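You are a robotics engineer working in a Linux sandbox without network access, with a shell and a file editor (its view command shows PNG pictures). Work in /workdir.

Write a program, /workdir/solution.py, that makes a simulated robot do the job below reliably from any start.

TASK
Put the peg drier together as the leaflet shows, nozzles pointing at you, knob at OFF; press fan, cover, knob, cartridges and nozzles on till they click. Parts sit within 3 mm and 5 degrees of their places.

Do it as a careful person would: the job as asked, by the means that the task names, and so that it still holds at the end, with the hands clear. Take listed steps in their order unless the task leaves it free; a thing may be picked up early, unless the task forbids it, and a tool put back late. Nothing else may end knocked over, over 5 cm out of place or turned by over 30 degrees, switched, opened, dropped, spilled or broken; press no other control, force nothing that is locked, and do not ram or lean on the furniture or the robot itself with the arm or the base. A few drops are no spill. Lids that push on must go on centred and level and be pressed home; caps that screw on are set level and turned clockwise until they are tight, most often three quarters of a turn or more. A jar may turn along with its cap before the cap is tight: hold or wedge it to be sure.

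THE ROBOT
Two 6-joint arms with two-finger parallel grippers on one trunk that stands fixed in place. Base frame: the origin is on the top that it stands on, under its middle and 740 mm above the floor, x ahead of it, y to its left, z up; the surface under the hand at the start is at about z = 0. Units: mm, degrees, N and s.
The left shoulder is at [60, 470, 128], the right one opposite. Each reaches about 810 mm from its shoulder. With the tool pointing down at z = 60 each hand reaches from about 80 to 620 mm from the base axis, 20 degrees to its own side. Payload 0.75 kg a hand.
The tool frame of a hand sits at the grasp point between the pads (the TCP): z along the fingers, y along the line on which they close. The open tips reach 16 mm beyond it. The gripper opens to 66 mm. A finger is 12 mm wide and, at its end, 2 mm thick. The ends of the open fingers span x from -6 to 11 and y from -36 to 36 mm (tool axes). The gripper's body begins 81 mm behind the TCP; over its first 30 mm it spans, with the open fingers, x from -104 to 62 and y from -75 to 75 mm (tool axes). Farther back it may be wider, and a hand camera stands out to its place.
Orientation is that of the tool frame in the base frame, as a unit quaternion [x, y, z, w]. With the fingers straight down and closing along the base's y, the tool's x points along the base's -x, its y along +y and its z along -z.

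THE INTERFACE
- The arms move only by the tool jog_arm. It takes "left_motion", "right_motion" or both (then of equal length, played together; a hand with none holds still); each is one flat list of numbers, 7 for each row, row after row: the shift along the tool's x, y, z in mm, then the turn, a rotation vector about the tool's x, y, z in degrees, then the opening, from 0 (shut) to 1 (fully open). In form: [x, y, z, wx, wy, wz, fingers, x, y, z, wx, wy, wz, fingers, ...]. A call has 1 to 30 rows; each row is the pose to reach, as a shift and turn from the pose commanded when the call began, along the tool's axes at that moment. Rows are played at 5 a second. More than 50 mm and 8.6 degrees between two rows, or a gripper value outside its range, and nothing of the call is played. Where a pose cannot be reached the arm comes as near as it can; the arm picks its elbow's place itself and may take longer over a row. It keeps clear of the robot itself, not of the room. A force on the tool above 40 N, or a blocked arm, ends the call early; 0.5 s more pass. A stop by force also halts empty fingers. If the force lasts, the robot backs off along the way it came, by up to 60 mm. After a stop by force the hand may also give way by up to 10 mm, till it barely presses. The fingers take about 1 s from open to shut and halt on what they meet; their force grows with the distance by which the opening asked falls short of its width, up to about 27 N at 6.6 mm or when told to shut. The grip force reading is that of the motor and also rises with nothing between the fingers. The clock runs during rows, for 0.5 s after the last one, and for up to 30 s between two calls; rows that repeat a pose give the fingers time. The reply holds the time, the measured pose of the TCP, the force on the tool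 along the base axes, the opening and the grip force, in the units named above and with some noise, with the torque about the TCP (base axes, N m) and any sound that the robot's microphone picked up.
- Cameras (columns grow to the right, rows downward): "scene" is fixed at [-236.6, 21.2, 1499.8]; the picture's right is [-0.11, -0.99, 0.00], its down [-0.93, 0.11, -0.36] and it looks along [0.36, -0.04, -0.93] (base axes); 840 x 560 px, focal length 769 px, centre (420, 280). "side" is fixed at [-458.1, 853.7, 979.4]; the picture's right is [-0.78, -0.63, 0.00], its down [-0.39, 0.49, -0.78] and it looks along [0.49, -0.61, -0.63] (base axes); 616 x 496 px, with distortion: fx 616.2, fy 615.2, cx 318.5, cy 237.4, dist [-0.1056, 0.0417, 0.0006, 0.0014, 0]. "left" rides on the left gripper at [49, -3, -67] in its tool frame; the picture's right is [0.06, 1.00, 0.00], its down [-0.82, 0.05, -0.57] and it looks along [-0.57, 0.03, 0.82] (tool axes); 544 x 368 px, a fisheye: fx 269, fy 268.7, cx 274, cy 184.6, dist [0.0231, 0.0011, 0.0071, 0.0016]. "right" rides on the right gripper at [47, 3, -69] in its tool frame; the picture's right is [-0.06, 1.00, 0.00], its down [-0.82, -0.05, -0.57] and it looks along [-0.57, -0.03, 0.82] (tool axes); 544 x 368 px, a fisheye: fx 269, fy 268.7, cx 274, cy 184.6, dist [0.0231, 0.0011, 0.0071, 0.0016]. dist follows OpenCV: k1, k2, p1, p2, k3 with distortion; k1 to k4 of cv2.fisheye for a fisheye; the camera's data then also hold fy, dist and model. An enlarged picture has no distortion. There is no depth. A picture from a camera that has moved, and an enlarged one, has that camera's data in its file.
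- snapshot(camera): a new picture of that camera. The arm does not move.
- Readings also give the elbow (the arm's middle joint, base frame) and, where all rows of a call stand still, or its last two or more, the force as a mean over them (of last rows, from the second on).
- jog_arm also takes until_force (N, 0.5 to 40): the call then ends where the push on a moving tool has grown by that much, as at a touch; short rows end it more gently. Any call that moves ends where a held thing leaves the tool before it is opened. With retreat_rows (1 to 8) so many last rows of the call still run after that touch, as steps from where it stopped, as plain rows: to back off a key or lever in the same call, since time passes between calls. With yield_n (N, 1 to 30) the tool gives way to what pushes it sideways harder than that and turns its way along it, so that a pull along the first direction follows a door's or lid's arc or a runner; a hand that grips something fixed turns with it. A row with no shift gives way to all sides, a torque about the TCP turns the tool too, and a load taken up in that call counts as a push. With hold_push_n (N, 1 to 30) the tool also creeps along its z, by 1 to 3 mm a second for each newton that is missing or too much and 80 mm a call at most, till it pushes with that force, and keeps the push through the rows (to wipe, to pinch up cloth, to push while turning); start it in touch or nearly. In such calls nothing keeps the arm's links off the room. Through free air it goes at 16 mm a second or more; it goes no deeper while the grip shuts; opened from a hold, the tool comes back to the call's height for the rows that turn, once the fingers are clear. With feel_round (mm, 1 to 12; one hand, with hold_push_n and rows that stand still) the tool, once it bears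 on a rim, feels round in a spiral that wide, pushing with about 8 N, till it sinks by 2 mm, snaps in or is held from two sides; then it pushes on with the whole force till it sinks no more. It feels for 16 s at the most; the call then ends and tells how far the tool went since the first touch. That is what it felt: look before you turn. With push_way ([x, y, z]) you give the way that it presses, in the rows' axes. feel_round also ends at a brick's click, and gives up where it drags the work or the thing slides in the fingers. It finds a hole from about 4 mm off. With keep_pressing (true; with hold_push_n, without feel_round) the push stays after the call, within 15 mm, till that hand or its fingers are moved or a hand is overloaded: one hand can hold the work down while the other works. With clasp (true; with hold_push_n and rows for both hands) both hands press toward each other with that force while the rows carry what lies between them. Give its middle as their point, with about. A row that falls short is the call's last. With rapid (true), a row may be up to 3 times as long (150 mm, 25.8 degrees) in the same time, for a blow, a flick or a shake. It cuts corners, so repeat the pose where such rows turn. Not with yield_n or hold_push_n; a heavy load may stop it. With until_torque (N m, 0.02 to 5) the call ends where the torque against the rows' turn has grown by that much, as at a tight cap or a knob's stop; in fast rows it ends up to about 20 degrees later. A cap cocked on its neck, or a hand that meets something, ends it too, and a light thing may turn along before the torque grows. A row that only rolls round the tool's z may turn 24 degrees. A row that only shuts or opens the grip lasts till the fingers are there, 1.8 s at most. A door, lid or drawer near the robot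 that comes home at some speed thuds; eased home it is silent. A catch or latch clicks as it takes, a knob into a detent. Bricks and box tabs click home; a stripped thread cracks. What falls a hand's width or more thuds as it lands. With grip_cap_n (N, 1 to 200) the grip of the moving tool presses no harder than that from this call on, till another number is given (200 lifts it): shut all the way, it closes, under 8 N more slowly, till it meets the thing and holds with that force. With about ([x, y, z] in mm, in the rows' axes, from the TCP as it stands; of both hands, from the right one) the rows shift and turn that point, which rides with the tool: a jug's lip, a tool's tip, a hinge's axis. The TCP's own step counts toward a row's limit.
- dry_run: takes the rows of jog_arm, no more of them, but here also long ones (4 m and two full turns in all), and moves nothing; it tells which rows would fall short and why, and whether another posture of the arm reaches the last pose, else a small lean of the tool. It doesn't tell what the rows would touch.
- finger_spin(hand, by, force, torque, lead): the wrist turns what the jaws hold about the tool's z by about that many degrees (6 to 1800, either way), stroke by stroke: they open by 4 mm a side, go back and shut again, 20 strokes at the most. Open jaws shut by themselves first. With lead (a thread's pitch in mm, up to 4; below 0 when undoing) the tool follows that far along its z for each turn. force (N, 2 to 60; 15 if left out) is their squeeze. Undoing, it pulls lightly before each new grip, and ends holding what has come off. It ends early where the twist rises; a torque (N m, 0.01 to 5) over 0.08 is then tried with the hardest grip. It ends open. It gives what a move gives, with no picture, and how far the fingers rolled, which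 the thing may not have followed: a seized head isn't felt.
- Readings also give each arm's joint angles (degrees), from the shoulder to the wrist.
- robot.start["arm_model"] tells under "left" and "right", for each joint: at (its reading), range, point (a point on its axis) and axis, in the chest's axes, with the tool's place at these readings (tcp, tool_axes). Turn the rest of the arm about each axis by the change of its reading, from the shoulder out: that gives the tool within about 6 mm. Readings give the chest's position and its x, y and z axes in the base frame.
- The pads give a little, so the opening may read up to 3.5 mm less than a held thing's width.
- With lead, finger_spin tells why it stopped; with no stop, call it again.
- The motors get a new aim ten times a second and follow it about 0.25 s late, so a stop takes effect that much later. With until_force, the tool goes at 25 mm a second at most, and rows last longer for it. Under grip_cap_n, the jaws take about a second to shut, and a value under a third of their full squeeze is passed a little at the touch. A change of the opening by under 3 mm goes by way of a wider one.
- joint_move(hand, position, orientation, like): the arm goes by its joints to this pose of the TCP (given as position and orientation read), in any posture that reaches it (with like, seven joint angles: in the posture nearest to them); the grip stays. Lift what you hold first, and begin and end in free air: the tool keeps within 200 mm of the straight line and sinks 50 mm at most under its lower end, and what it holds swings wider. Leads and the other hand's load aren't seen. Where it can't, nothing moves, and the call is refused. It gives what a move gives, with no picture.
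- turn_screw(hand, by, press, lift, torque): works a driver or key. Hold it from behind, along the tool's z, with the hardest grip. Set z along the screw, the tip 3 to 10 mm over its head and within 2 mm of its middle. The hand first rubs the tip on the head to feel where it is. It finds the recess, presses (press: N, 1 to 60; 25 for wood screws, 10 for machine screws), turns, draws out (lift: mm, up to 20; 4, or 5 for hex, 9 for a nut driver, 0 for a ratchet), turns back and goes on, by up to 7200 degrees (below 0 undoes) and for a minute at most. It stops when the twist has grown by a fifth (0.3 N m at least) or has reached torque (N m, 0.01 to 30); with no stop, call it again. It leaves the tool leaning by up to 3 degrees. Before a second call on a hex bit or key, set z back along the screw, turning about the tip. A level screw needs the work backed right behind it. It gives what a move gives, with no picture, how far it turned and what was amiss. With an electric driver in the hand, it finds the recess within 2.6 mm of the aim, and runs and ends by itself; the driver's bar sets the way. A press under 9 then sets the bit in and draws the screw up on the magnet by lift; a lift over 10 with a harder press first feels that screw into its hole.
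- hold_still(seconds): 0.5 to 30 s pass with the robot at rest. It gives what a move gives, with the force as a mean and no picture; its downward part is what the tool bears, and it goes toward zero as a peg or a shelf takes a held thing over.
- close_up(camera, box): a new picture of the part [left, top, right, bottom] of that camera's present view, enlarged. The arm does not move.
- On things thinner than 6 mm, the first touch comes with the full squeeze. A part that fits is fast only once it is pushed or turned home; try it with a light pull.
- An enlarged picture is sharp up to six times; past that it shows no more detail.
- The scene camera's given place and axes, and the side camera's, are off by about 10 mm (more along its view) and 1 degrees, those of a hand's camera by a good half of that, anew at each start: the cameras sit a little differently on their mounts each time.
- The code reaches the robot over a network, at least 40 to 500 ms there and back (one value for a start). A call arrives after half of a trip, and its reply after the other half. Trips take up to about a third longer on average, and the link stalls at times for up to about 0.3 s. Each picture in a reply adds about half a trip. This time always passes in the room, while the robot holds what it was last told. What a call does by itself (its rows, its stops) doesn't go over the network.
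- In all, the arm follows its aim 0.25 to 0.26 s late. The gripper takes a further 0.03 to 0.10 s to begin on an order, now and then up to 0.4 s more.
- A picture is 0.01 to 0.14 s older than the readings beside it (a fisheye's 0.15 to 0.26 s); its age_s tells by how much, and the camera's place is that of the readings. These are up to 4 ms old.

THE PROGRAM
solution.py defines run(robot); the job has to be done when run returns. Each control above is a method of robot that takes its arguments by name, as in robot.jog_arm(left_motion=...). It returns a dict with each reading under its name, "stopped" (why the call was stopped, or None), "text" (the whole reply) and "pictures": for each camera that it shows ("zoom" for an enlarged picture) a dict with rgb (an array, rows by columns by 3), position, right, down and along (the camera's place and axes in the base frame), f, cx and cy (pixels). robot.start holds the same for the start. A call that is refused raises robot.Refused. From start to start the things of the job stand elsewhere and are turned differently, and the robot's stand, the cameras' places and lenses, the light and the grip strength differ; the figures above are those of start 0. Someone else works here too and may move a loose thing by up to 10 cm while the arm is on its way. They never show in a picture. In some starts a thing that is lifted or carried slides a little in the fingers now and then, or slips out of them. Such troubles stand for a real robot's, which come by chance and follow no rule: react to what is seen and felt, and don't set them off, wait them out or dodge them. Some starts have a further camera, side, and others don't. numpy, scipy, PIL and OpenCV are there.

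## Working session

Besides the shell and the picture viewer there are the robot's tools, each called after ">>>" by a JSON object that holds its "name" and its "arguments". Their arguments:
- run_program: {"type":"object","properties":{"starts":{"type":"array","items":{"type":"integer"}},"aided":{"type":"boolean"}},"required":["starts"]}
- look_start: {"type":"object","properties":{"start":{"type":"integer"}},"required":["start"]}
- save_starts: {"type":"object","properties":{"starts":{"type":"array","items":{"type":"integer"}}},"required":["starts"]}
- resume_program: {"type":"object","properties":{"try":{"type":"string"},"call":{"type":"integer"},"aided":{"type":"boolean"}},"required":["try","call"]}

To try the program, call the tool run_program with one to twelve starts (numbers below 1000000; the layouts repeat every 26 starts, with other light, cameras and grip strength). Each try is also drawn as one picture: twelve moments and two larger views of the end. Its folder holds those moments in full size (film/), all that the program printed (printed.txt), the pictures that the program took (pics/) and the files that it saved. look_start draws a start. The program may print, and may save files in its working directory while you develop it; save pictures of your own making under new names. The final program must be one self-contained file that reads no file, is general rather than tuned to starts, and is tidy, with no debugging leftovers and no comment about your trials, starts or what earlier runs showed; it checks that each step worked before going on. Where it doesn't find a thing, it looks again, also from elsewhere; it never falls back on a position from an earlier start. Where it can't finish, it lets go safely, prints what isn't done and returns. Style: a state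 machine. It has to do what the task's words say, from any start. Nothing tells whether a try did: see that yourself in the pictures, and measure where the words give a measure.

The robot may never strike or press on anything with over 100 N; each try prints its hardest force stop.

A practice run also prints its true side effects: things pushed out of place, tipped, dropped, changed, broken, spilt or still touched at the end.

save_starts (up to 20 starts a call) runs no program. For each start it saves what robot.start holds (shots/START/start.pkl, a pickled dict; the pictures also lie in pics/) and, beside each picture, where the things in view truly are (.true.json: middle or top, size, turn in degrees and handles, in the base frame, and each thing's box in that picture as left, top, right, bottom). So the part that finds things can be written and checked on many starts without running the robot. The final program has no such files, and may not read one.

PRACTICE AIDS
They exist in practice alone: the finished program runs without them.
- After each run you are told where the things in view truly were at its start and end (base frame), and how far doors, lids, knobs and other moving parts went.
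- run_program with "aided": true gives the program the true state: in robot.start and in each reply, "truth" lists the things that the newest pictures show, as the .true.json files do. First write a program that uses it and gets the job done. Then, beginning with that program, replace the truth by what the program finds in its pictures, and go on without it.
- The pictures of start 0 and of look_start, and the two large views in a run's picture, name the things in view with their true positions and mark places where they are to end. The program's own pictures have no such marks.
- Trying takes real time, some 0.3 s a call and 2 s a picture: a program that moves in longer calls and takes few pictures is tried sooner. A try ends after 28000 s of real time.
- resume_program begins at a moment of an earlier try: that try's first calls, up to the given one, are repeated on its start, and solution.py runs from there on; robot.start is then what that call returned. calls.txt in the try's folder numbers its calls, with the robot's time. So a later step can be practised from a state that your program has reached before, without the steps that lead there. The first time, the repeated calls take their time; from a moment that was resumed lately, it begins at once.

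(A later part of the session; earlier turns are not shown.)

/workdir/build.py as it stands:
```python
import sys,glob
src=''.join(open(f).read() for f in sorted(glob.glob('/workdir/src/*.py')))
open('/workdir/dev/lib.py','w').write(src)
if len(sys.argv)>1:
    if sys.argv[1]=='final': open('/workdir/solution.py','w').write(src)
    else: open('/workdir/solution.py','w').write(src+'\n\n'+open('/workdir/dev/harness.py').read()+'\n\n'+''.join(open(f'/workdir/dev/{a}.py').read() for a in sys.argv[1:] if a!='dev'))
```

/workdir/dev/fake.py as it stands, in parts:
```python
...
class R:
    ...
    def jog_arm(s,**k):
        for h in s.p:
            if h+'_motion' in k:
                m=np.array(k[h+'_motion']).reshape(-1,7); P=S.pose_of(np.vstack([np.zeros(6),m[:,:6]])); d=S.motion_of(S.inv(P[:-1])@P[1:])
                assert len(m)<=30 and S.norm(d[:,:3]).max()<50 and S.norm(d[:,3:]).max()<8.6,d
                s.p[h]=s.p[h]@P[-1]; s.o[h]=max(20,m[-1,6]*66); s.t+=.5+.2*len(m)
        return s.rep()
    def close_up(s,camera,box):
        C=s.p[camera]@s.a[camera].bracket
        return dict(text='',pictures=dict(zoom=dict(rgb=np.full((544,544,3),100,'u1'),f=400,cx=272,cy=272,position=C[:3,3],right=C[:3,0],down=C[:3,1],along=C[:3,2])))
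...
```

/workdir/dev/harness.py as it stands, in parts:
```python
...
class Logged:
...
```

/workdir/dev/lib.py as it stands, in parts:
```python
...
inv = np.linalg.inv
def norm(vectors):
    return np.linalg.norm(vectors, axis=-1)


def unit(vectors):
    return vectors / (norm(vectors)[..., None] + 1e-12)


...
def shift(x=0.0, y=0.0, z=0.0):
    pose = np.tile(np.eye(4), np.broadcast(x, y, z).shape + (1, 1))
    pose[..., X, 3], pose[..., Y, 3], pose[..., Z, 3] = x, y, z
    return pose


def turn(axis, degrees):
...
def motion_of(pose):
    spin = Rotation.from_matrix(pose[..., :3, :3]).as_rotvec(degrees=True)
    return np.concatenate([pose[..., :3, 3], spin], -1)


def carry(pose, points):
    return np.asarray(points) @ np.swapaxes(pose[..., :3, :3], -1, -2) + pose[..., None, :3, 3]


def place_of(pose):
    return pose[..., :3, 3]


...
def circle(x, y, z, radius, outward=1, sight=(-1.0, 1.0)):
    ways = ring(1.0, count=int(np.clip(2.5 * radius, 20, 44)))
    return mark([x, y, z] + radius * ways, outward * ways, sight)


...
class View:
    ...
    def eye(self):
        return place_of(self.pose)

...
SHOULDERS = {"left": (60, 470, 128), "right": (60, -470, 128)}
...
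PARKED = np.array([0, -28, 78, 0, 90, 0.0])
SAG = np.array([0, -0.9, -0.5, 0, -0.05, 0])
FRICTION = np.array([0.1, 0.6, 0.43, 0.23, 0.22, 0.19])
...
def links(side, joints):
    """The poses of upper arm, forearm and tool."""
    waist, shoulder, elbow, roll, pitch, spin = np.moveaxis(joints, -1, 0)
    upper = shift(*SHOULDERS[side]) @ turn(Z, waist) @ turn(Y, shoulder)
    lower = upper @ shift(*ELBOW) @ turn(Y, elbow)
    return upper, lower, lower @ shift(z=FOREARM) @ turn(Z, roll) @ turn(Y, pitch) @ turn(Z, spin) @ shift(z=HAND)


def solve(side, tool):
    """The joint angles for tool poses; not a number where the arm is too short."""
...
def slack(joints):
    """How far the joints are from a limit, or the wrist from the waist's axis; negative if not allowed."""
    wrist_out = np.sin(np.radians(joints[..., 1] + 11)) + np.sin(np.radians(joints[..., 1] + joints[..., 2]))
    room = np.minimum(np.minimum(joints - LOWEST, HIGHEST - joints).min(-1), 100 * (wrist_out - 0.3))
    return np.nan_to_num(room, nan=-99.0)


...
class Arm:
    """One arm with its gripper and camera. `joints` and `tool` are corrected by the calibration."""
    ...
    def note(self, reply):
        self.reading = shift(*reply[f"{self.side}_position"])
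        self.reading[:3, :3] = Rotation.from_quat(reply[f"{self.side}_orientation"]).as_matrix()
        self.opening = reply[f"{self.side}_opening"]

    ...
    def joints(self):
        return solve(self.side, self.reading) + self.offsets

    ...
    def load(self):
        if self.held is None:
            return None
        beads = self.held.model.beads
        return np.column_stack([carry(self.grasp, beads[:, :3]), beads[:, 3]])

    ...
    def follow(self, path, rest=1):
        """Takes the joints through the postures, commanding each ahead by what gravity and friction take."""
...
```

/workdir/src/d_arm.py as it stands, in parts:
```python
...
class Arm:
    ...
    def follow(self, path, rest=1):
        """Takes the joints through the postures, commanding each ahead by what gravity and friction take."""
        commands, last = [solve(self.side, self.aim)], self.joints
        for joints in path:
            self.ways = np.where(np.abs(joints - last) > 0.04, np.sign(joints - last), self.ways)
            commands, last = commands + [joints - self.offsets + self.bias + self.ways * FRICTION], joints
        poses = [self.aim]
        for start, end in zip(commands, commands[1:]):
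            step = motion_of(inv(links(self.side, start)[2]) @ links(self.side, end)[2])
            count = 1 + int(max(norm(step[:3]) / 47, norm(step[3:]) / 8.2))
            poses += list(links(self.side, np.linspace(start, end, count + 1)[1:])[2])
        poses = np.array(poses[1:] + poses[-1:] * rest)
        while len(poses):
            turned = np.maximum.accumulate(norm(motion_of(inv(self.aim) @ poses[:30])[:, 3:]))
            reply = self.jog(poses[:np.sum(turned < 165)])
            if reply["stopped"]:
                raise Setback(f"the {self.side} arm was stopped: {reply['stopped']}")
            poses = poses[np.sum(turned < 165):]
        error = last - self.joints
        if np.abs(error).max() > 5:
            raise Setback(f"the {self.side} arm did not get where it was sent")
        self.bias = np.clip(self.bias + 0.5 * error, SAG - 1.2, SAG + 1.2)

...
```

>>> {"name": "resume_program", "arguments": {"try": "009_start21", "call": 172}}

```text
start 21: the program ran to its end; ended at 390 s after 31 calls; force stops 1, the hardest at 43 N; side effects: pd tube2 is still touched; picture: runs/011_start21/film.png
truly, at the start (base frame, mm): peg drier base middle [223.0, -6.0, 38.0], turned -91.0 degrees; air filter middle [263.0, 487.0, 13.0], turned 103.0 degrees; drip tray middle [435.0, 287.0, 8.0], turned 28.0 degrees; drip tray middle [162.0, 294.0, 8.0], turned 67.0 degrees; riser tube middle [461.0, -45.0, 82.0], turned -107.0 degrees; riser tube middle [590.0, -406.0, 82.0], turned 83.0 degrees; riser tube middle [250.0, -319.0, 82.0], turned -170.0 degrees; riser tube middle [213.0, -477.0, 82.0], turned 145.0 degrees; fan wheel middle [296.0, 350.0, 16.0], turned -100.0 degrees; filter cover middle [434.0, 38.0, 13.0],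 turned 65.0 degrees; timer knob middle [303.0, -231.0, 10.0], turned -77.0 degrees; scent cartridge middle [542.0, -347.0, 20.0], turned -25.0 degrees; scent cartridge middle [300.0, -450.0, 20.0], turned -65.0 degrees; air nozzle middle [473.0, -160.0, 43.0], turned -29.0 degrees; air nozzle middle [319.0, -317.0, 43.0], turned 90.0 degrees; air nozzle middle [370.0, -396.0, 51.0], turned -82.0 degrees
truly, at the end (base frame, mm): peg drier base middle [223.0, -6.0, 38.0], turned -91.0 degrees; air filter middle [268.0, -7.0, 68.0], turned -91.0 degrees; drip tray middle [226.0, 107.0, 75.0], turned -91.0 degrees; drip tray middle [162.0, 294.0, 8.0], turned 67.0 degrees; riser tube middle [461.0, -45.0, 82.0], turned -107.0 degrees; riser tube middle [590.0, -406.0, 82.0], turned 83.0 degrees; riser tube middle [270.0, -131.0, 166.0], turned 136.0 degrees; riser tube middle [213.0, -477.0, 82.0], turned 145.0 degrees; fan wheel middle [268.0, -7.0, 58.0], turned -93.0 degrees; filter cover middle [452.0, 26.0, 13.0], turned 64.0 degrees; timer knob middle [303.0, -231.0, 10.0], turned -77.0 degrees; scent cartridge middle [542.0, -347.0, 20.0], turned -25.0 degrees; scent cartridge middle [300.0, -450.0, 20.0], turned -65.0 degrees; air nozzle middle [473.0, -160.0, 43.0], turned -29.0 degrees; air nozzle middle [319.0, -317.0, 43.0], turned 90.0 degrees; air nozzle middle [370.0, -396.0, 51.0], turned -82.0 degrees
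right 28.7 [ 269.5 -135.1  195.1]
jm [-0.4 -0.7  3.3 -0.3  0.2 -0. ] 0.8000000000000114
dither [-0.53 -0.16 -1.59] [-0.03 -0.01 -0.28 -0.04  0.19 -0.06]
dither [-0.25 -0.07  1.28] [-0.03  0.06  0.17 -0.   -0.23 -0.01]
dither [ 1.19 -0.47 -0.04] [ 0.23  0.06 -0.1  -0.09  0.21  0.26]
dither [-0.37  1.28  0.13] [-0.23 -0.2   0.26  0.19 -0.12 -0.31]
dither [-0.36 -1.35  0.11] [ 0.1   0.19 -0.19 -0.1  -0.09  0.24]
dither [0.49 0.24 0.58] [ 0.01 -0.01  0.1   0.06  0.01  0.01]
from (2, 2) [ 2.1  2.5  2.4  0.2 -0.2  0. ]
  -> [ 3.2  3.   1.1  1.1 -1.1  0.4] 16.7 s None || time_s: 318.9 | the right tool went since the first touch: [1.1, 0.5, -1.3] | stops so far: 1, the hardest at 43 N [-2.1, -3.8, 14.8]
  still [ 3.3  3.   1.1  1.1 -1.1  0.3] [-2.8, -4.2, 15.2]
  lifted [ 3.3  2.3  6.5  0.7 -0.9  0.2]
from (-3, 0) [-2.3  0.2  3.   0.  -0.3 -0.1]
  -> [-2.1 -4.2 -0.1  2.8 -1.3  0.7] 17.4 s None || time_s: 341.6 | the right tool went since the first touch: [0.3, -4.5, -1.0] | stops so far: 1, the hardest at 43 N [3.9, 9.8, 13.4]
  still [-2.2 -4.3 -0.1  2.8 -1.3  0.8] [2.9, 8.9, 13.1]
  lifted [ -1.2 -10.5   5.    1.2  -1.2   1.2]
from (0, -3) [-1.2 -1.4  1.7  0.5 -0.1 -0.1]
  -> [-0.7 -1.8 -1.8  1.6 -0.8 -0. ] 17.3 s None || time_s: 364.2 | the right tool went since the first touch: [-0.7, -2.0, -1.1] | stops so far: 1, the hardest at 43 N [-1.3, -6.9, 8.5]
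  still [-0.6 -1.5 -1.8  1.7 -0.9 -0.2] [-1.2, -6.4, 9.5]
  lifted [-3.   0.  10.6  1.9 -0.1  0.3]
from (0, 0) [ 1.5 -0.3  1.5  0.1 -0.4 -0.1]
  -> [ 1.1 -2.8 -2.9  1.4 -1.2  0.3] 17.3 s None || time_s: 386.8 | the right tool went since the first touch: [-0.9, -4.0, -0.8] | stops so far: 1, the hardest at 43 N [-2.6, -4.6, 8.5]
  still [ 1.2 -2.8 -3.   1.3 -1.2  0.3] [-2.8, -4.6, 8.0]
  lifted [ 1.2 -3.8  7.9  0.7 -1.  -0.4]
```

```bash
cd /workdir
cat runs/008_start2/solution.py | head -80; sed -n 1,81p dev/k0.py | grep -n "class Bot" -A40 | head -60
```

```text
import sys; sys.path.insert(0,'/workdir/dev')
from k0 import *
def run(robot):
    b=Bot(robot); h='right'; B=T(rz(-97*D),[402,-58,62])
    def pic(): b.call('close_up',camera=h,box=[120,0,430,310])
    def mark(s): b.log.append(('mark',dict(s=s,cmd=b.cmd[h].copy()),{}))
    try:
        P=(B@[70,-50,0,1])[:3]; R=rz(60*D)@DOWN
        b.jm(h,T(R,P+[0,0,180])); b.line(h,T(R,P+[0,0,80]),op=0.9,hold=2)
        q0=ik(h,b.cmd[h])
        for j in range(6):
            q=q0.copy(); s=[.2,.4,.35,.3,.3,.3][j]
            for k,d in enumerate([1]*4+[-1]*8+[1]*4):
                q[j]+=d*s*D; b.rows(h,[fk(h,q)]); mark(f'j{j}')
                if k%2==1: pic()
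        for i in range(4): b.call('hold_still',seconds=1.5); mark('hold')
        b.line(h,T(R,P+[0,0,40]),op=0,hold=4); mark('press'); pic()
        for i in range(22):
            X=b.cmd[h].copy(); X[2,3]-=3 if i<6 else 2; r=b.line(h,X,hold=1); mark('press')
            if i%2: pic()
            if r['stopped'] or r[h+'_ft_force'][2]>32: print(r['text'][-400:]); break
        b.jm(h,T(R,P+[0,0,80]))
        P=(B@[120,-50,0,1])[:3]; goto(b,h,T(R,P+[0,0,40])); goto(b,h,T(R,P+[0,0,10])); mark('push')
        for i in range(16):
            X=b.cmd[h].copy(); X[0,3]-=4; r=b.line(h,X,hold=1); mark('push')
            if r['stopped'] or abs(r[h+'_ft_force'][0])>33: break
        X=pose(r,h); X[2,3]+=80; b.line(h,X)
    finally: b.save()
32:class Bot:
33-    def __init__(s,robot):
34-        s.r=robot; s.last=robot.start; s.log=[('start',{},robot.start)]
35-        s.cmd={h:pose(robot.start,h) for h in SH}; s.op={h:1.0 for h in SH}
36-    def call(s,n,**k):
37-        r=getattr(s.r,n)(**k); s.log.append((n,k,r))
38-        if 'left_position' in r: s.last=r
39-        return r
40-    def save(s): pickle.dump(s.log,open('log.pkl','wb'))
41-    def jm(s,h,M):
42-        r=s.call('joint_move',hand=h,position=list(M[:3,3]),orientation=list(Rot.from_matrix(M[:3,:3]).as_quat())); s.cmd[h]=M.copy(); return r
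43-    def rows(s,h,Ms,op=None,**k):
44-        if op is not None: s.op[h]=op
45-        while len(Ms):
46-            out=[]; C=inv(s.cmd[h]); n=0
47-            for M in Ms[:30]:
48-                X=C@M; v=rv(X[:3,:3])
49-                if n and np.linalg.norm(v)>160*D: break
50-                out+=[*X[:3,3],*(v/D),s.op[h]]; n+=1
51-            r=s.call('jog_arm',**{h+'_motion':[float(x) for x in out]},**k)
52-            s.cmd[h]=Ms[n-1].copy(); Ms=Ms[n:]
53-            if r['stopped']: print('STOP',r['stopped']); break
54-        return r
55-    def line(s,h,M,step=45,op=None,hold=0,**k):
56-        A=s.cmd[h]; v=rv(A[:3,:3].T@M[:3,:3]); d=M[:3,3]-A[:3,3]
57-        n=int(max(1,np.ceil(np.linalg.norm(d)/step),np.ceil(np.linalg.norm(v)/(8*D))))
58-        Ms=[T(A[:3,:3]@ex(v*t),A[:3,3]+d*t) for t in np.arange(1,n+1)/n]
59-        return s.rows(h,Ms+[M]*hold,op,**k)
60-    def jpath(s,h,q,hold=1):
61-        a=ik(h,s.cmd[h]); n=1
62-        while True:
63-            Ms=[fk(h,a+(q-a)*t) for t in np.arange(n+1)/n]
64-            if all(np.linalg.norm(A[:3,3]-B[:3,3])<48 and np.linalg.norm(rv(A[:3,:3].T@B[:3,:3]))<8.3*D for A,B in zip(Ms,Ms[1:])): break
65-            n+=1
66-        return s.rows(h,Ms[1:]+[Ms[-1]]*hold)
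67-DOWN=ry(np.pi)
68-OFF2={'left':np.array([-0.52,-0.16,0.26,0.96,-1.31,0.21])*D,'right':np.array([0.52,0.44,-0.1,-2.53,0.56,0.91])*D}
69-def tocmd(h,M,off=OFF2): return fk(h,ik(h,M)-off[h])
70-def totrue(h,M,off=OFF2): return fk(h,ik(h,M)+off[h])
71-def goto(b,h,M,op=None,n=2,**k):
72-    C=tocmd(h,M); r=b.line(h,C,op=op,hold=1,**k)
```

```bash
cd /workdir && cat > dev/x3.py <<'EOF'
def run(robot):
    r=Logged(robot); arms=[Arm(r,h) for h in SHOULDERS]; log=[]
    for a in arms: a.follow([PARKED])
    Q0=[np.array([-45,5,70,10,85,30.]),np.array([50,22,50,-30,70,-40.])]
    for a,q in zip(arms,Q0): q[1]-=8; a.follow([q])
    def play(ds,tag):
        k={}
        for a,q in zip(arms,Q0):
            P=links(a.side,q+np.array(ds))[2]; k[a.side+'_motion']=np.column_stack([motion_of(inv(a.aim)@P),np.ones(len(P))]).ravel().round(4).tolist(); a.aim=P[-1]
        rep=r.jog_arm(**k); rec(rep,tag,ds)
    def rec(rep,tag,ds):
        for a in arms: a.note(rep)
        log.append(dict(tag=tag,ds=np.array(ds),t=rep['time_s'],q=[a.joints-q for a,q in zip(arms,Q0)],F=[np.r_[rep[a.side+'_ft_force'],rep[a.side+'_ft_torque']] for a in arms]))
    one=np.ones(6); W=np.array([.05,.12,.1,.08,.08,.08]); d=np.zeros(6); play([d],'z')
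    for s in [1]*22+[-1]*26+[1]*20: d=d+s*W; play([d],'stair')
    for i in range(3): rec(r.hold_still(seconds=2),'hold',[d])
    g=np.random.default_rng(0)
    for sg in (1,-1):
        for i in range(8):
            e=g.uniform(-.3,.3,6); play([e-sg*3*one],'back'); play([e-sg*t*one for t in (2,1.2,.6,.2,0)],f'appr{sg}')
    for i in range(8):
        e=g.uniform(-.3,.3,6); play([e-3*one,e-3*one,e],'jump')
    for i in range(40): d=d*.7+g.normal(size=6)*W*5; play([d],'rand')
    _pk.dump((Q0,log),open('log.pkl','wb'))
EOF
python build.py x3
```

```text
(no output)
```

>>> {"name": "run_program", "arguments": {"starts": [2]}}

```text
start 2: the program crashed; ended at 70 s after 77 calls; force stops 0; side effects: none; picture: runs/012_start2/film.png
truly, at the start (base frame, mm): peg drier base middle [402.0, -58.0, 38.0], turned -97.0 degrees; air filter middle [546.0, 307.0, 13.0], turned -60.0 degrees; drip tray middle [525.0, 204.0, 8.0], turned -98.0 degrees; drip tray middle [298.0, 223.0, 8.0], turned -162.0 degrees; riser tube middle [582.0, -441.0, 82.0], turned -25.0 degrees; riser tube middle [583.0, -346.0, 82.0], turned 75.0 degrees; riser tube middle [433.0, -575.0, 82.0], turned 99.0 degrees; riser tube middle [282.0, -376.0, 18.0], turned -14.0 degrees; fan wheel middle [334.0, 372.0, 16.0], turned 119.0 degrees; filter cover middle [145.0, 22.0, 13.0], turned -32.0 degrees; timer knob middle [244.0, -264.0, 10.0], turned 165.0 degrees; scent cartridge middle [310.0, -457.0, 9.0], turned -175.0 degrees; scent cartridge middle [195.0, -214.0, 20.0], turned -59.0 degrees; air nozzle middle [370.0, -277.0, 51.0], turned -78.0 degrees; air nozzle middle [370.0, -332.0, 51.0], turned -105.0 degrees; air nozzle middle [403.0, -425.0, 51.0],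 turned 12.0 degrees
truly, at the end (base frame, mm): peg drier base middle [402.0, -58.0, 38.0], turned -97.0 degrees; air filter middle [546.0, 307.0, 13.0], turned -60.0 degrees; drip tray middle [525.0, 204.0, 8.0], turned -98.0 degrees; drip tray middle [298.0, 223.0, 8.0], turned -162.0 degrees; riser tube middle [582.0, -441.0, 82.0], turned -25.0 degrees; riser tube middle [583.0, -346.0, 82.0], turned 75.0 degrees; riser tube middle [433.0, -575.0, 82.0], turned 99.0 degrees; riser tube middle [282.0, -376.0, 18.0], turned -14.0 degrees; fan wheel middle [334.0, 372.0, 16.0], turned 119.0 degrees; filter cover middle [145.0, 22.0, 13.0], turned -32.0 degrees; timer knob middle [244.0, -264.0, 10.0], turned 165.0 degrees; scent cartridge middle [310.0, -457.0, 9.0], turned -175.0 degrees; scent cartridge middle [195.0, -214.0, 20.0], turned -59.0 degrees; air nozzle middle [370.0, -277.0, 51.0], turned -78.0 degrees; air nozzle middle [370.0, -332.0, 51.0], turned -105.0 degrees; air nozzle middle [403.0, -425.0, 51.0], turned 12.0 degrees
Traceback (most recent call last):
  File "solution.py", line 860, in run
    e=g.uniform(-.3,.3,6); play([e-sg*3*one],'back'); play([e-sg*t*one for t in (2,1.2,.6,.2,0)],f'appr{sg}')
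                           ~~~~^^^^^^^^^^^^^^^^^^^^^
  File "solution.py", line 850, in play
    rep=r.jog_arm(**k); rec(rep,tag,ds)
  File "solution.py", line 819, in call
    r=getattr(s._r,name)(**k); s.n+=1
Refused: row 1 steps farther than a row can; nothing moved
```

```bash
cd /workdir && sed -i 's/play(\[e-sg\*3\*one\],.back.); play(\[e-sg\*t\*one for t in (2,1.2,.6,.2,0)\]/play([e-sg*t*one for t in (1,2)],"back"); play([e-sg*t*one for t in (1.2,.7,.3,0)]/; s/play(\[e-3\*one,e-3\*one,e\],.jump.)/play([e-t*one for t in (1,2,2,1,0)],"jump")/; s/^    _pk.dump((Q0,log).*$//' dev/x3.py && sed -i "s/^    one=np.ones(6);/        _pk.dump((Q0,log),open('log.pkl','wb'))\n    one=np.ones(6);/; s/g.normal(size=6)\*W\*5/g.uniform(-1,1,6)*W*7/" dev/x3.py && python build.py x3 && tail -16 solution.py
```

```text
        rep=r.jog_arm(**k); rec(rep,tag,ds)
    def rec(rep,tag,ds):
        for a in arms: a.note(rep)
        log.append(dict(tag=tag,ds=np.array(ds),t=rep['time_s'],q=[a.joints-q for a,q in zip(arms,Q0)],F=[np.r_[rep[a.side+'_ft_force'],rep[a.side+'_ft_torque']] for a in arms]))
        _pk.dump((Q0,log),open('log.pkl','wb'))
    one=np.ones(6); W=np.array([.05,.12,.1,.08,.08,.08]); d=np.zeros(6); play([d],'z')
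    for s in [1]*22+[-1]*26+[1]*20: d=d+s*W; play([d],'stair')
    for i in range(3): rec(r.hold_still(seconds=2),'hold',[d])
    g=np.random.default_rng(0)
    for sg in (1,-1):
        for i in range(8):
            e=g.uniform(-.3,.3,6); play([e-sg*t*one for t in (1,2)],"back"); play([e-sg*t*one for t in (1.2,.7,.3,0)],f'appr{sg}')
    for i in range(8):
        e=g.uniform(-.3,.3,6); play([e-t*one for t in (1,2,2,1,0)],"jump")
    for i in range(40): d=d*.7+g.uniform(-1,1,6)*W*7; play([d],'rand')
```

>>> {"name": "run_program", "arguments": {"starts": [2], "aided": true}}

```text
start 2: the program crashed; ended at 71 s after 77 calls; force stops 0; side effects: none; picture: runs/013_start2/film.png
truly, at the start (base frame, mm): peg drier base middle [402.0, -58.0, 38.0], turned -97.0 degrees; air filter middle [546.0, 307.0, 13.0], turned -60.0 degrees; drip tray middle [525.0, 204.0, 8.0], turned -98.0 degrees; drip tray middle [298.0, 223.0, 8.0], turned -162.0 degrees; riser tube middle [582.0, -441.0, 82.0], turned -25.0 degrees; riser tube middle [583.0, -346.0, 82.0], turned 75.0 degrees; riser tube middle [433.0, -575.0, 82.0], turned 99.0 degrees; riser tube middle [282.0, -376.0, 18.0], turned -14.0 degrees; fan wheel middle [334.0, 372.0, 16.0], turned 119.0 degrees; filter cover middle [145.0, 22.0, 13.0], turned -32.0 degrees; timer knob middle [244.0, -264.0, 10.0], turned 165.0 degrees; scent cartridge middle [310.0, -457.0, 9.0], turned -175.0 degrees; scent cartridge middle [195.0, -214.0, 20.0], turned -59.0 degrees; air nozzle middle [370.0, -277.0, 51.0], turned -78.0 degrees; air nozzle middle [370.0, -332.0, 51.0], turned -105.0 degrees; air nozzle middle [403.0, -425.0, 51.0], turned 12.0 degrees
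truly, at the end (base frame, mm): peg drier base middle [402.0, -58.0, 38.0], turned -97.0 degrees; air filter middle [546.0, 307.0, 13.0], turned -60.0 degrees; drip tray middle [525.0, 204.0, 8.0], turned -98.0 degrees; drip tray middle [298.0, 223.0, 8.0], turned -162.0 degrees; riser tube middle [582.0, -441.0, 82.0], turned -25.0 degrees; riser tube middle [583.0, -346.0, 82.0], turned 75.0 degrees; riser tube middle [433.0, -575.0, 82.0], turned 99.0 degrees; riser tube middle [282.0, -376.0, 18.0], turned -14.0 degrees; fan wheel middle [334.0, 372.0, 16.0], turned 119.0 degrees; filter cover middle [145.0, 22.0, 13.0], turned -32.0 degrees; timer knob middle [244.0, -264.0, 10.0], turned 165.0 degrees; scent cartridge middle [310.0, -457.0, 9.0], turned -175.0 degrees; scent cartridge middle [195.0, -214.0, 20.0], turned -59.0 degrees; air nozzle middle [370.0, -277.0, 51.0], turned -78.0 degrees; air nozzle middle [370.0, -332.0, 51.0], turned -105.0 degrees; air nozzle middle [403.0, -425.0, 51.0], turned 12.0 degrees
Traceback (most recent call last):
  File "solution.py", line 861, in run
    e=g.uniform(-.3,.3,6); play([e-sg*t*one for t in (1,2)],"back"); play([e-sg*t*one for t in (1.2,.7,.3,0)],f'appr{sg}')
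                           ~~~~^^^^^^^^^^^^^^^^^^^^^^^^^^^^^^^^^^^^
  File "solution.py", line 850, in play
    rep=r.jog_arm(**k); rec(rep,tag,ds)
  File "solution.py", line 819, in call
    r=getattr(s._r,name)(**k); s.n+=1
Refused: row 1 steps farther than a row can; nothing moved
```

```bash
cd /workdir && python -c "import matplotlib; print(matplotlib.__version__)"; cat > dev/p1.py <<'EOF'
import pickle,sys,numpy as np,cv2
np.set_printoptions(linewidth=220,suppress=True,precision=2)
Q0,L=pickle.load(open(f'/workdir/runs/{sys.argv[1]}/log.pkl','rb'))
S=[e for e in L if e['tag'] in ('z','stair','hold')]
im=np.full((600,1500,3),255,'u1')
for a in range(2):
  for j in range(6):
    c=np.array([e['ds'][-1][j] for e in S]); q=np.array([e['q'][a][j] for e in S]); k=200/np.ptp(c); q0=np.mean(q-c)
    P=np.c_[25+250*j+(c-c.min())*k,270+300*a-(q-q0-c.min())*k-20].astype('i4'); cv2.polylines(im,[P],0,(200,0,0)); [cv2.circle(im,tuple(p),2,(0,0,255),-1) for p in P]
    cv2.putText(im,f'j{j} span{np.ptp(c):.1f} off{q0:.2f}',(20+250*j,15+300*a),0,.5,0)
cv2.imwrite('/workdir/v/a.png',im)
EOF
python dev/p1.py 013_start2
```

```text
Traceback (most recent call last):
  File "<string>", line 1, in <module>
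    import matplotlib; print(matplotlib.__version__)
    ^^^^^^^^^^^^^^^^^
ModuleNotFoundError: No module named 'matplotlib'
```

View /workdir/v/a.png

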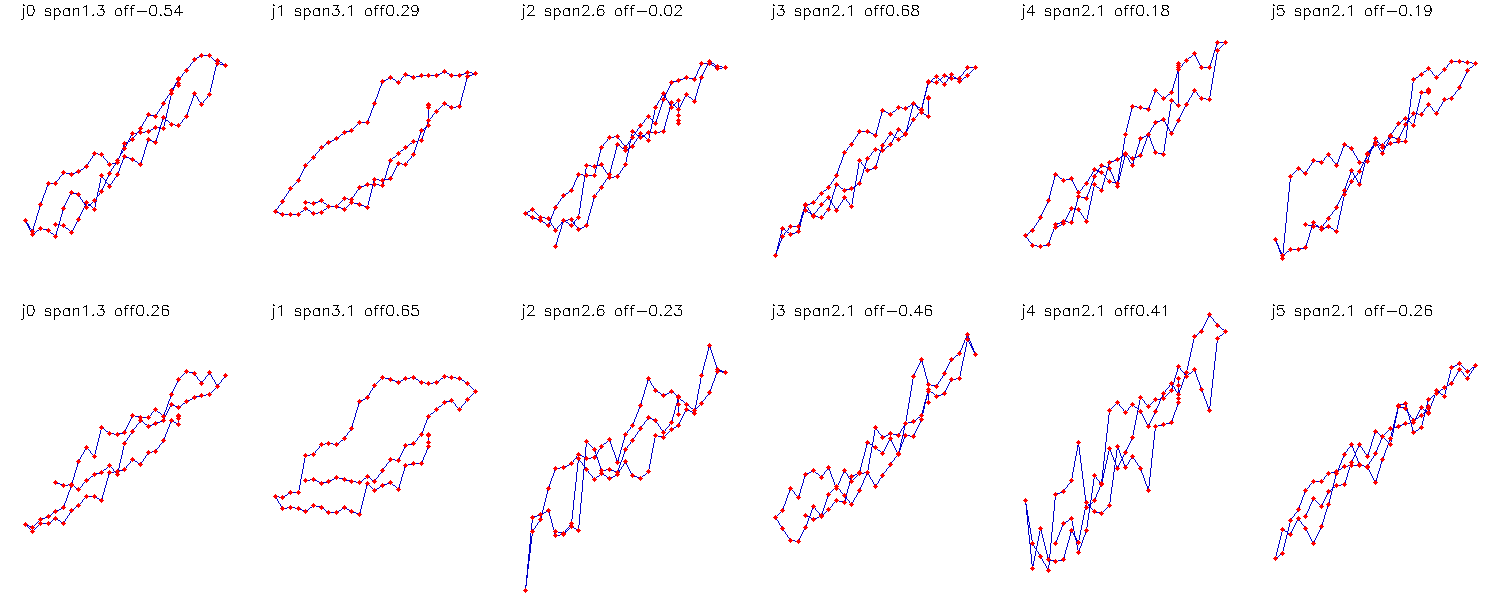

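```bash
cd /workdir && cat > dev/x3.py <<'EOF'
def run(robot):
    r=Logged(robot); arms=[Arm(r,h) for h in SHOULDERS]; log=[]; g=np.random.default_rng(int(abs(robot.start['left_position'][0]*10)))
    for a in arms:
        a.follow([PARKED]); P=links(a.side,PARKED)[2]; a.note(r.joint_move(hand=a.side,position=place_of(P).tolist(),orientation=Rotation.from_matrix(P[:3,:3]).as_quat().tolist())); a.aim=P
    def jog(a,qs):
        rep=a.jog(links(a.side,np.array(qs))[2]); log.append(dict(side=a.side,cmd=qs[-1],q=a.joints,F=np.r_[rep[a.side+'_ft_force'],rep[a.side+'_ft_torque']],T=a.tool,ja=rep[a.side+'_joint angles'],tag=tag))
    for n in range(6):
      for a in arms:
        sg=1 if a.side=='left' else -1
        while True:
            G=shift(g.uniform(200,380),sg*g.uniform(120,300),g.uniform(200,230))@turn(Z,g.uniform(0,360))@turn(Y,180+g.uniform(-30,30))
            qs=solve(a.side,shift(z=np.array([0,50]))@G)
            if slack(qs).min()>8: break
        tip=np.array([0,0,g.choice([30,126.])]); tipof=lambda T:carry(T,[tip])[0]
        for v in g.permutation(4):
            FRICTION[:]=0; a.bias=SAG.copy(); a.follow([solve(a.side,shift(g.uniform(-15,15),g.uniform(-15,15),50)@G)]); bias=np.array([0,-.3,-.2,0,0,0]); way=0; errs=[]
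            last=a.joints; Hs=(28,19,13,8,4,0)
            for i,h in enumerate(Hs):
                tag=(n,v,h,tip[2]); q=solve(a.side,shift(z=h)@G); c0=solve(a.side,a.aim); k=3 if i==0 else 2
                jog(a,list(np.linspace(c0,q+bias,k+1)[1:])+[q+bias]*(v==3))
                e=tipof(shift(z=h)@G)-tipof(a.tool); errs.append(e); log[-1]['e']=e
                if v==0 or i==0: d=(q-a.joints)*(1 if i<2 else .8)
                else:
                    J=np.array([tipof(links(a.side,q+.01*np.eye(6)[j])[2])-tipof(links(a.side,q)[2]) for j in range(3)]).T*100
                    d=np.r_[np.linalg.solve(J.T@J+.3*np.eye(3),J.T@(e*[1,1,.6])),0,0,0]*(1 if i<2 else .8)
                if v==2 and i+1<len(Hs):
                    need=d[0]+solve(a.side,shift(z=Hs[i+1])@G)[0]-q[0]
                    if i==0: way=np.sign(a.joints[0]-last[0])
                    if abs(need)>.035 and np.sign(need)!=way: way=np.sign(need); d[0]+=way*.12
                bias=bias+d
            _pk.dump(log,open('log.pkl','wb'))
EOF
python build.py x3; sed -i 's/r.update({h+._position/r.update({h+"_joint angles":[0],h+"_ft_torque":[0,0,0],h+"_gripper_force":0}); r.update({h+'"'"'_position/' dev/fake.py; python - <<'EOF'
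s=open('/workdir/dev/fake.py').read()
if 'joint_move' not in s:
    s=s.replace("    def close_up(","    def joint_move(s,hand,position,orientation):\n        s.p[hand]=S.shift(*position); s.p[hand][:3,:3]=Rotation.from_quat(orientation).as_matrix(); s.t+=.8; return s.rep()\n    def close_up(")
    open('/workdir/dev/fake.py','w').write(s)
EOF
python dev/fake.py 3
```

```text
Traceback (most recent call last):
  File "/workdir/dev/fake.py", line 29, in <module>
    r=R(int(sys.argv[1])); S.run(r); print('sim time',r.t)
                           ~~~~~^^^
  File "/workdir/solution.py", line 844, in run
    a.follow([PARKED]); P=links(a.side,PARKED)[2]; a.note(r.joint_move(hand=a.side,position=place_of(P).tolist(),orientation=Rotation.from_matrix(P[:3,:3]).as_quat().tolist())); a.aim=P
    ~~~~~~~~^^^^^^^^^^
  File "/workdir/solution.py", line 632, in follow
    reply = self.jog(poses[:np.sum(turned < 165)])
  File "/workdir/solution.py", line 613, in jog
    reply = self.robot.jog_arm(**{f"{self.side}_motion": rows.ravel().round(3).tolist()}, **options)
  File "/workdir/solution.py", line 819, in call
    r=getattr(s._r,name)(**k); s.n+=1
  File "/workdir/dev/fake.py", line 18, in jog_arm
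    assert len(m)<=30 and S.norm(d[:,:3]).max()<50 and S.norm(d[:,3:]).max()<8.6,d
           ^^^^^^^^^^^^^^^^^^^^^^^^^^^^^^^^^^^^^^^^^^^^^^^^^^^^^^^^^^^^^^^^^^^^^
AssertionError: [[-35.2  33.3 -30.8   3.1  -1.8  -0. ]
 [-30.6  36.3 -30.2   2.7  -2.4  -0. ]
 [-25.6  38.5 -29.5   2.2  -2.9   0. ]
 [-20.4  39.9 -28.8   1.7  -3.3   0.1]
 [-15.1  40.5 -28.    1.2  -3.6   0.2]
 [ -9.8  40.4 -27.2   0.6  -3.9   0.2]
 [ -4.6  39.5 -26.3  -0.1  -4.1   0.4]
 [  0.3  37.8 -25.3  -0.7  -4.2   0.5]
 [  4.8  35.6 -24.4  -1.4  -4.2   0.7]
 [  8.9  32.8 -23.3  -2.   -4.1   0.8]
 [ 12.4  29.5 -22.2  -2.7  -3.9   1. ]
 [ 15.4  25.9 -21.1  -3.3  -3.7   1.2]
 [  0.    0.    0.   -0.    0.    0. ]]
```

```bash
cd /workdir && python - <<'EOF'
s=open('/workdir/src/d_arm.py').read()
s=s.replace("""            step = motion_of(inv(links(self.side, start)[2]) @ links(self.side, end)[2])
            count = 1 + int(max(norm(step[:3]) / 47, norm(step[3:]) / 8.2))
""","""            tools = links(self.side, np.linspace(start, end, 11))[2]
            steps = 10 * motion_of(inv(tools[:-1]) @ tools[1:])
            count = 1 + int(max(norm(steps[:, :3]).max() / 47, norm(steps[:, 3:]).max() / 8.2))
""")
open('/workdir/src/d_arm.py','w').write(s)
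EOF
python build.py x3; python dev/fake.py 3;python dev/fake.py 4; python dev/fake.py 6
```

```text
Traceback (most recent call last):
  File "/workdir/dev/fake.py", line 29, in <module>
    r=R(int(sys.argv[1])); S.run(r); print('sim time',r.t)
                           ~~~~~^^^
  File "/workdir/solution.py", line 861, in run
    jog(a,list(np.linspace(c0,q+bias,k+1)[1:])+[q+bias]*(v==3))
                                               ~~~~~~~~^^~~~~~
TypeError: can't multiply sequence by non-int of type 'numpy.bool'
Traceback (most recent call last):
  File "/workdir/dev/fake.py", line 29, in <module>
    r=R(int(sys.argv[1])); S.run(r); print('sim time',r.t)
                           ~~~~~^^^
  File "/workdir/solution.py", line 861, in run
    jog(a,list(np.linspace(c0,q+bias,k+1)[1:])+[q+bias]*(v==3))
                                               ~~~~~~~~^^~~~~~
TypeError: can't multiply sequence by non-int of type 'numpy.bool'
Traceback (most recent call last):
  File "/workdir/dev/fake.py", line 29, in <module>
    r=R(int(sys.argv[1])); S.run(r); print('sim time',r.t)
                           ~~~~~^^^
  File "/workdir/solution.py", line 861, in run
    jog(a,list(np.linspace(c0,q+bias,k+1)[1:])+[q+bias]*(v==3))
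                                               ~~~~~~~~^^~~~~~
TypeError: can't multiply sequence by non-int of type 'numpy.bool'
```

```bash
cd /workdir && sed -i 's/\*(v==3))/*int(v==3))/' dev/x3.py; python build.py x3; python dev/fake.py 3;python dev/fake.py 4; python dev/fake.py 6
```

```text
sim time 374.1999999999998
sim time 367.1999999999999
sim time 377.1999999999997
```

>>> {"name": "run_program", "arguments": {"starts": [3,6], "aided": true}}

```text
start 3: the program ran to its end; ended at 434 s after 344 calls; force stops 0; side effects: none; picture: runs/014_start3/film.png
truly, at the start (base frame, mm): peg drier base middle [407.0, -32.0, 38.0], turned -93.0 degrees; air filter middle [230.0, 340.0, 13.0], turned 28.0 degrees; drip tray middle [391.0, 204.0, 8.0], turned -78.0 degrees; drip tray middle [428.0, 298.0, 8.0], turned -91.0 degrees; riser tube middle [148.0, -85.0, 82.0], turned -155.0 degrees; riser tube middle [459.0, -519.0, 82.0], turned 42.0 degrees; riser tube middle [315.0, -499.0, 82.0], turned 166.0 degrees; riser tube middle [584.0, -328.0, 82.0], turned -104.0 degrees; fan wheel middle [146.0, 344.0, 16.0], turned -134.0 degrees; filter cover middle [132.0, 70.0, 13.0], turned 57.0 degrees; timer knob middle [108.0, -209.0, 10.0], turned -6.0 degrees; scent cartridge middle [535.0, -405.0, 20.0], turned 116.0 degrees; scent cartridge middle [263.0, -389.0, 20.0], turned -61.0 degrees; air nozzle middle [368.0, -246.0, 51.0], turned -80.0 degrees; air nozzle middle [367.0, -302.0, 51.0], turned -107.0 degrees; air nozzle middle [365.0, -366.0, 51.0], turned -84.0 degrees
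truly, at the end (base frame, mm): peg drier base middle [407.0, -32.0, 38.0], turned -93.0 degrees; air filter middle [230.0, 340.0, 13.0], turned 28.0 degrees; drip tray middle [391.0, 204.0, 8.0], turned -78.0 degrees; drip tray middle [428.0, 298.0, 8.0], turned -91.0 degrees; riser tube middle [148.0, -85.0, 82.0], turned -155.0 degrees; riser tube middle [459.0, -519.0, 82.0], turned 42.0 degrees; riser tube middle [315.0, -499.0, 82.0], turned 166.0 degrees; riser tube middle [584.0, -328.0, 82.0], turned -104.0 degrees; fan wheel middle [146.0, 344.0, 16.0], turned -134.0 degrees; filter cover middle [132.0, 70.0, 13.0], turned 57.0 degrees; timer knob middle [108.0, -209.0, 10.0], turned -6.0 degrees; scent cartridge middle [535.0, -405.0, 20.0], turned 116.0 degrees; scent cartridge middle [263.0, -389.0, 20.0], turned -61.0 degrees; air nozzle middle [368.0, -246.0, 51.0], turned -80.0 degrees; air nozzle middle [367.0, -302.0, 51.0], turned -107.0 degrees; air nozzle middle [365.0, -366.0, 51.0], turned -84.0 degrees

start 6: the program ran to its end; ended at 414 s after 344 calls; force stops 0; side effects: none; picture: runs/014_start6/film.png
truly, at the start (base frame, mm): peg drier base middle [354.0, 24.0, 38.0], turned -86.0 degrees; air filter middle [436.0, 465.0, 13.0], turned -77.0 degrees; drip tray middle [259.0, 267.0, 8.0], turned -72.0 degrees; drip tray middle [462.0, 306.0, 8.0], turned -62.0 degrees; riser tube middle [131.0, 80.0, 82.0], turned 116.0 degrees; riser tube middle [493.0, -269.0, 82.0], turned 98.0 degrees; riser tube middle [616.0, -422.0, 82.0], turned -173.0 degrees; riser tube middle [498.0, -418.0, 82.0], turned -83.0 degrees; fan wheel middle [44.0, 314.0, 16.0], turned -33.0 degrees; filter cover middle [93.0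, 172.0, 13.0], turned 161.0 degrees; timer knob middle [161.0, -243.0, 10.0], turned 49.0 degrees; scent cartridge middle [79.0, -297.0, 20.0], turned 34.0 degrees; scent cartridge middle [256.0, -181.0, 20.0], turned -167.0 degrees; air nozzle middle [336.0, -190.0, 51.0], turned -5.0 degrees; air nozzle middle [309.0, -270.0, 51.0], turned -104.0 degrees; air nozzle middle [182.0, -335.0, 43.0], turned -71.0 degrees
truly, at the end (base frame, mm): peg drier base middle [354.0, 24.0, 38.0], turned -86.0 degrees; air filter middle [436.0, 465.0, 13.0], turned -77.0 degrees; drip tray middle [259.0, 267.0, 8.0], turned -72.0 degrees; drip tray middle [462.0, 306.0, 8.0], turned -62.0 degrees; riser tube middle [131.0, 80.0, 82.0], turned 116.0 degrees; riser tube middle [493.0, -269.0, 82.0], turned 98.0 degrees; riser tube middle [616.0, -422.0, 82.0], turned -173.0 degrees; riser tube middle [498.0, -418.0, 82.0], turned -83.0 degrees; fan wheel middle [44.0, 314.0, 16.0], turned -33.0 degrees; filter cover middle [93.0, 172.0, 13.0], turned 161.0 degrees; timer knob middle [161.0, -243.0, 10.0], turned 49.0 degrees; scent cartridge middle [79.0, -297.0, 20.0], turned 34.0 degrees; scent cartridge middle [256.0, -181.0, 20.0], turned -167.0 degrees; air nozzle middle [336.0, -190.0, 51.0], turned -5.0 degrees; air nozzle middle [309.0, -270.0, 51.0], turned -104.0 degrees; air nozzle middle [182.0, -335.0, 43.0], turned -71.0 degrees
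```

```bash
cd /workdir/dev && cat > p2.py <<'EOF'
from dbg import *
L=[dict(e,run=s) for s in (3,6) for e in pickle.load(open(f'/workdir/runs/014_start{s}/log.pkl','rb'))]
for v in range(4):
    print('V',v,' '.join(f"h{h}: {np.sqrt(np.mean([norm(e['e'][:2])**2 for e in S])):.2f}/{np.max([norm(e['e'][:2]) for e in S]):.1f} z{np.std([e['e'][2] for e in S]):.1f}" for h in (28,19,13,8,4,0) for S in [[e for e in L if e['tag'][1]==v and e['tag'][2]==h]]))
def jac(side,q):
    T=links(side,q)[2]; return np.array([np.r_[(place_of(U)-place_of(T))*1e-3,np.radians(motion_of(U@inv(T))[3:])] for U in links(side,q+.01*np.eye(6))[2]]).T/np.radians(.01)
for run in (3,6):
  for side in SHOULDERS:
    S=[e for e in L if e['side']==side and e['run']==run]; tau=np.array([jac(side,e['q']).T@e['F'] for e in S]); d=np.array([e['cmd']-e['q'] for e in S]); Q=np.array([e['q'] for e in S])
    a=np.radians(Q); out=[]
    for j in range(6):
        A=np.c_[d[:,j],np.ones(len(S)),np.sin(a[:,1]+.15),np.sin(a[:,1]+a[:,2])]; c=np.linalg.lstsq(A,tau[:,j],rcond=None)[0]; out.append(f'{c[0]:.2f}(r{np.std(A@c-tau[:,j])/np.std(tau[:,j]):.1f})')
    print(run,side,'K',*out,'lag mean',d.mean(0),'sd',d.std(0))
for n in (0,1):
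  for e in [e for e in L if e['run']==3 and e['side']=='left' and e['tag'][:2]==(n,1)]: print(e['tag'][2],e['e'],e['cmd']-e['q'],e['q'])
EOF
python p2.py
```

```text
V 0 h28: 1.56/2.9 z3.6 h19: 0.58/0.9 z0.8 h13: 0.85/1.8 z1.5 h8: 1.03/2.0 z1.6 h4: 0.98/2.2 z1.8 h0: 0.85/1.6 z1.7
V 1 h28: 1.65/2.9 z3.0 h19: 0.92/2.1 z1.5 h13: 0.90/1.8 z1.2 h8: 0.78/1.7 z1.2 h4: 0.87/1.9 z1.2 h0: 0.80/1.8 z0.8
V 2 h28: 1.50/2.5 z2.8 h19: 0.88/2.4 z1.0 h13: 0.81/1.5 z1.0 h8: 0.80/1.3 z1.1 h4: 0.77/1.7 z1.2 h0: 0.90/2.5 z1.4
V 3 h28: 1.70/3.5 z3.1 h19: 1.03/2.9 z1.6 h13: 0.96/1.7 z1.6 h8: 0.97/2.1 z1.1 h4: 0.97/1.9 z1.3 h0: 0.72/1.4 z1.1
3 left K -0.37(r0.9) -0.93(r0.5) -0.92(r0.9) 0.17(r1.0) 1.03(r0.9) -0.03(r1.0) lag mean [ 0.03 -0.66 -0.03 -0.02 -0.31 -0.08] sd [0.2  0.51 0.21 0.12 0.21 0.19]
3 right K -0.60(r0.9) -1.01(r0.6) 0.04(r1.0) -0.19(r0.9) 0.25(r1.0) 0.02(r0.9) lag mean [-0.02 -0.53  0.02  0.14 -0.22 -0.08] sd [0.17 0.42 0.19 0.16 0.19 0.21]
6 left K -0.36(r1.0) -0.90(r0.6) -1.00(r1.0) -0.06(r0.9) 0.64(r1.0) -0.01(r1.0) lag mean [-0.07 -0.86  0.05  0.01 -0.24 -0.06] sd [0.16 0.53 0.23 0.15 0.21 0.23]
6 right K -0.13(r1.0) -0.86(r0.5) -1.79(r0.9) 0.46(r0.9) 1.44(r0.9) -0.02(r1.0) lag mean [-0.03 -0.74 -0.06 -0.03 -0.14  0.03] sd [0.17 0.55 0.24 0.16 0.2  0.19]
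28 [-0.97 -0.48 -2.  ] [-0.24 -0.17  0.04  0.06 -0.2  -0.24] [ -61.17   -1.43   86.99    3.05   97.1  -132.06]
19 [ 0.11 -0.18  0.75] [-0.12 -0.22 -0.05 -0.07 -0.16 -0.12] [ -61.53   -1.33   89.15    3.22   95.12 -132.52]
13 [ 0.01 -0.18  0.95] [-0.13 -0.28 -0.11 -0.07 -0.12 -0.13] [ -61.52   -1.36   90.36    3.22   93.93 -132.57]
8 [0.11 0.12 0.35] [-0.1  -0.38  0.04 -0.07 -0.25 -0.1 ] [ -61.56   -1.32   91.16    3.21   93.1  -132.66]
4 [ 0.51 -0.19 -0.45] [-0.05 -0.34  0.1  -0.07 -0.39 -0.  ] [ -61.59   -1.4    91.87    3.21   92.48 -132.8 ]
0 [0.21 0.12 0.15] [-0.02 -0.32  0.01 -0.07 -0.28 -0.08] [ -61.57   -1.32   92.65    3.21   91.61 -132.76]
28 [ 0.12 -2.85 -0.21] [-0.29  0.1  -0.7  -0.01  0.14 -0.07] [-44.23   8.21  75.56  12.15 102.69  62.68]
19 [ 0.32  0.65 -0.61] [-0.21  0.03 -0.48  0.01 -0.04  0.19] [-44.6    8.51  76.8   12.04 101.26  61.97]
13 [-0.08  1.56  0.13] [-0.06  0.04 -0.55  0.04  0.19  0.11] [-44.65   8.46  78.15  11.97  99.87  61.8 ]
8 [0.39 0.99 1.36] [ 0.09 -0.15 -0.57  0.    0.22 -0.01] [-44.67   8.48  79.34  11.97  98.89  61.71]
4 [0.09 0.89 0.06] [ 0.17 -0.32 -0.23 -0.01 -0.02 -0.1 ] [-44.63   8.49  79.84  11.96  98.38  61.65]
0 [ 0.19  1.09 -0.04] [ 0.29 -0.38 -0.12 -0.01 -0.05 -0.08] [-44.66   8.49  80.59  11.93  97.66  61.46]
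```

```bash
cd /workdir/dev && cat >> p2.py <<'EOF'
print()
S=[e for e in L if e['tag'][2]<20]
def rt(e):
    d=unit(place_of(e['T'])[:2]-SHOULDERS[e['side']][:2]); return e['e'][:2]@d, e['e'][1]*d[0]-e['e'][0]*d[1]
print('radial/tang rms',np.sqrt((np.array([rt(e) for e in S])**2).mean(0)))
for j in range(6):
    rows=[(b['q'][j]-a['q'][j],b['cmd'][j]-b['q'][j]) for a,b in zip(L,L[1:]) if a['tag'][:2]==b['tag'][:2] and a['side']==b['side']]; R=np.array(rows)
    print(j,' '.join(f'[{lo},{hi}] n{m.sum()} {R[m,1].mean():.2f}±{R[m,1].std():.2f}' for lo,hi in ((-9,-.5),(-.5,-.15),(-.15,.15),(.15,.5),(.5,9)) for m in [(R[:,0]>lo)&(R[:,0]<=hi)] if m.any()))
EOF
python p2.py | tail -7
```

```text
radial/tang rms [0.57 0.67]
0 [-9,-0.5] n2 -0.21±0.07 [-0.5,-0.15] n57 -0.18±0.12 [-0.15,0.15] n375 -0.01±0.16 [0.15,0.5] n44 0.13±0.16 [0.5,9] n2 0.07±0.07
1 [-9,-0.5] n23 -1.46±0.24 [-0.5,-0.15] n24 -1.47±0.28 [-0.15,0.15] n391 -0.71±0.46 [0.15,0.5] n34 -0.17±0.18 [0.5,9] n8 -0.13±0.15
2 [-0.15,0.15] n3 -0.02±0.08 [0.15,0.5] n36 0.17±0.23 [0.5,9] n441 0.01±0.20
3 [-0.5,-0.15] n27 -0.00±0.18 [-0.15,0.15] n420 0.03±0.16 [0.15,0.5] n27 0.10±0.19 [0.5,9] n6 0.12±0.19
4 [-9,-0.5] n444 -0.24±0.21 [-0.5,-0.15] n34 -0.38±0.19 [-0.15,0.15] n1 -0.48±0.00 [0.15,0.5] n1 -0.09±0.00
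5 [-9,-0.5] n52 -0.03±0.20 [-0.5,-0.15] n128 -0.11±0.17 [-0.15,0.15] n223 -0.07±0.22 [0.15,0.5] n59 0.05±0.23 [0.5,9] n18 0.07±0.14
```

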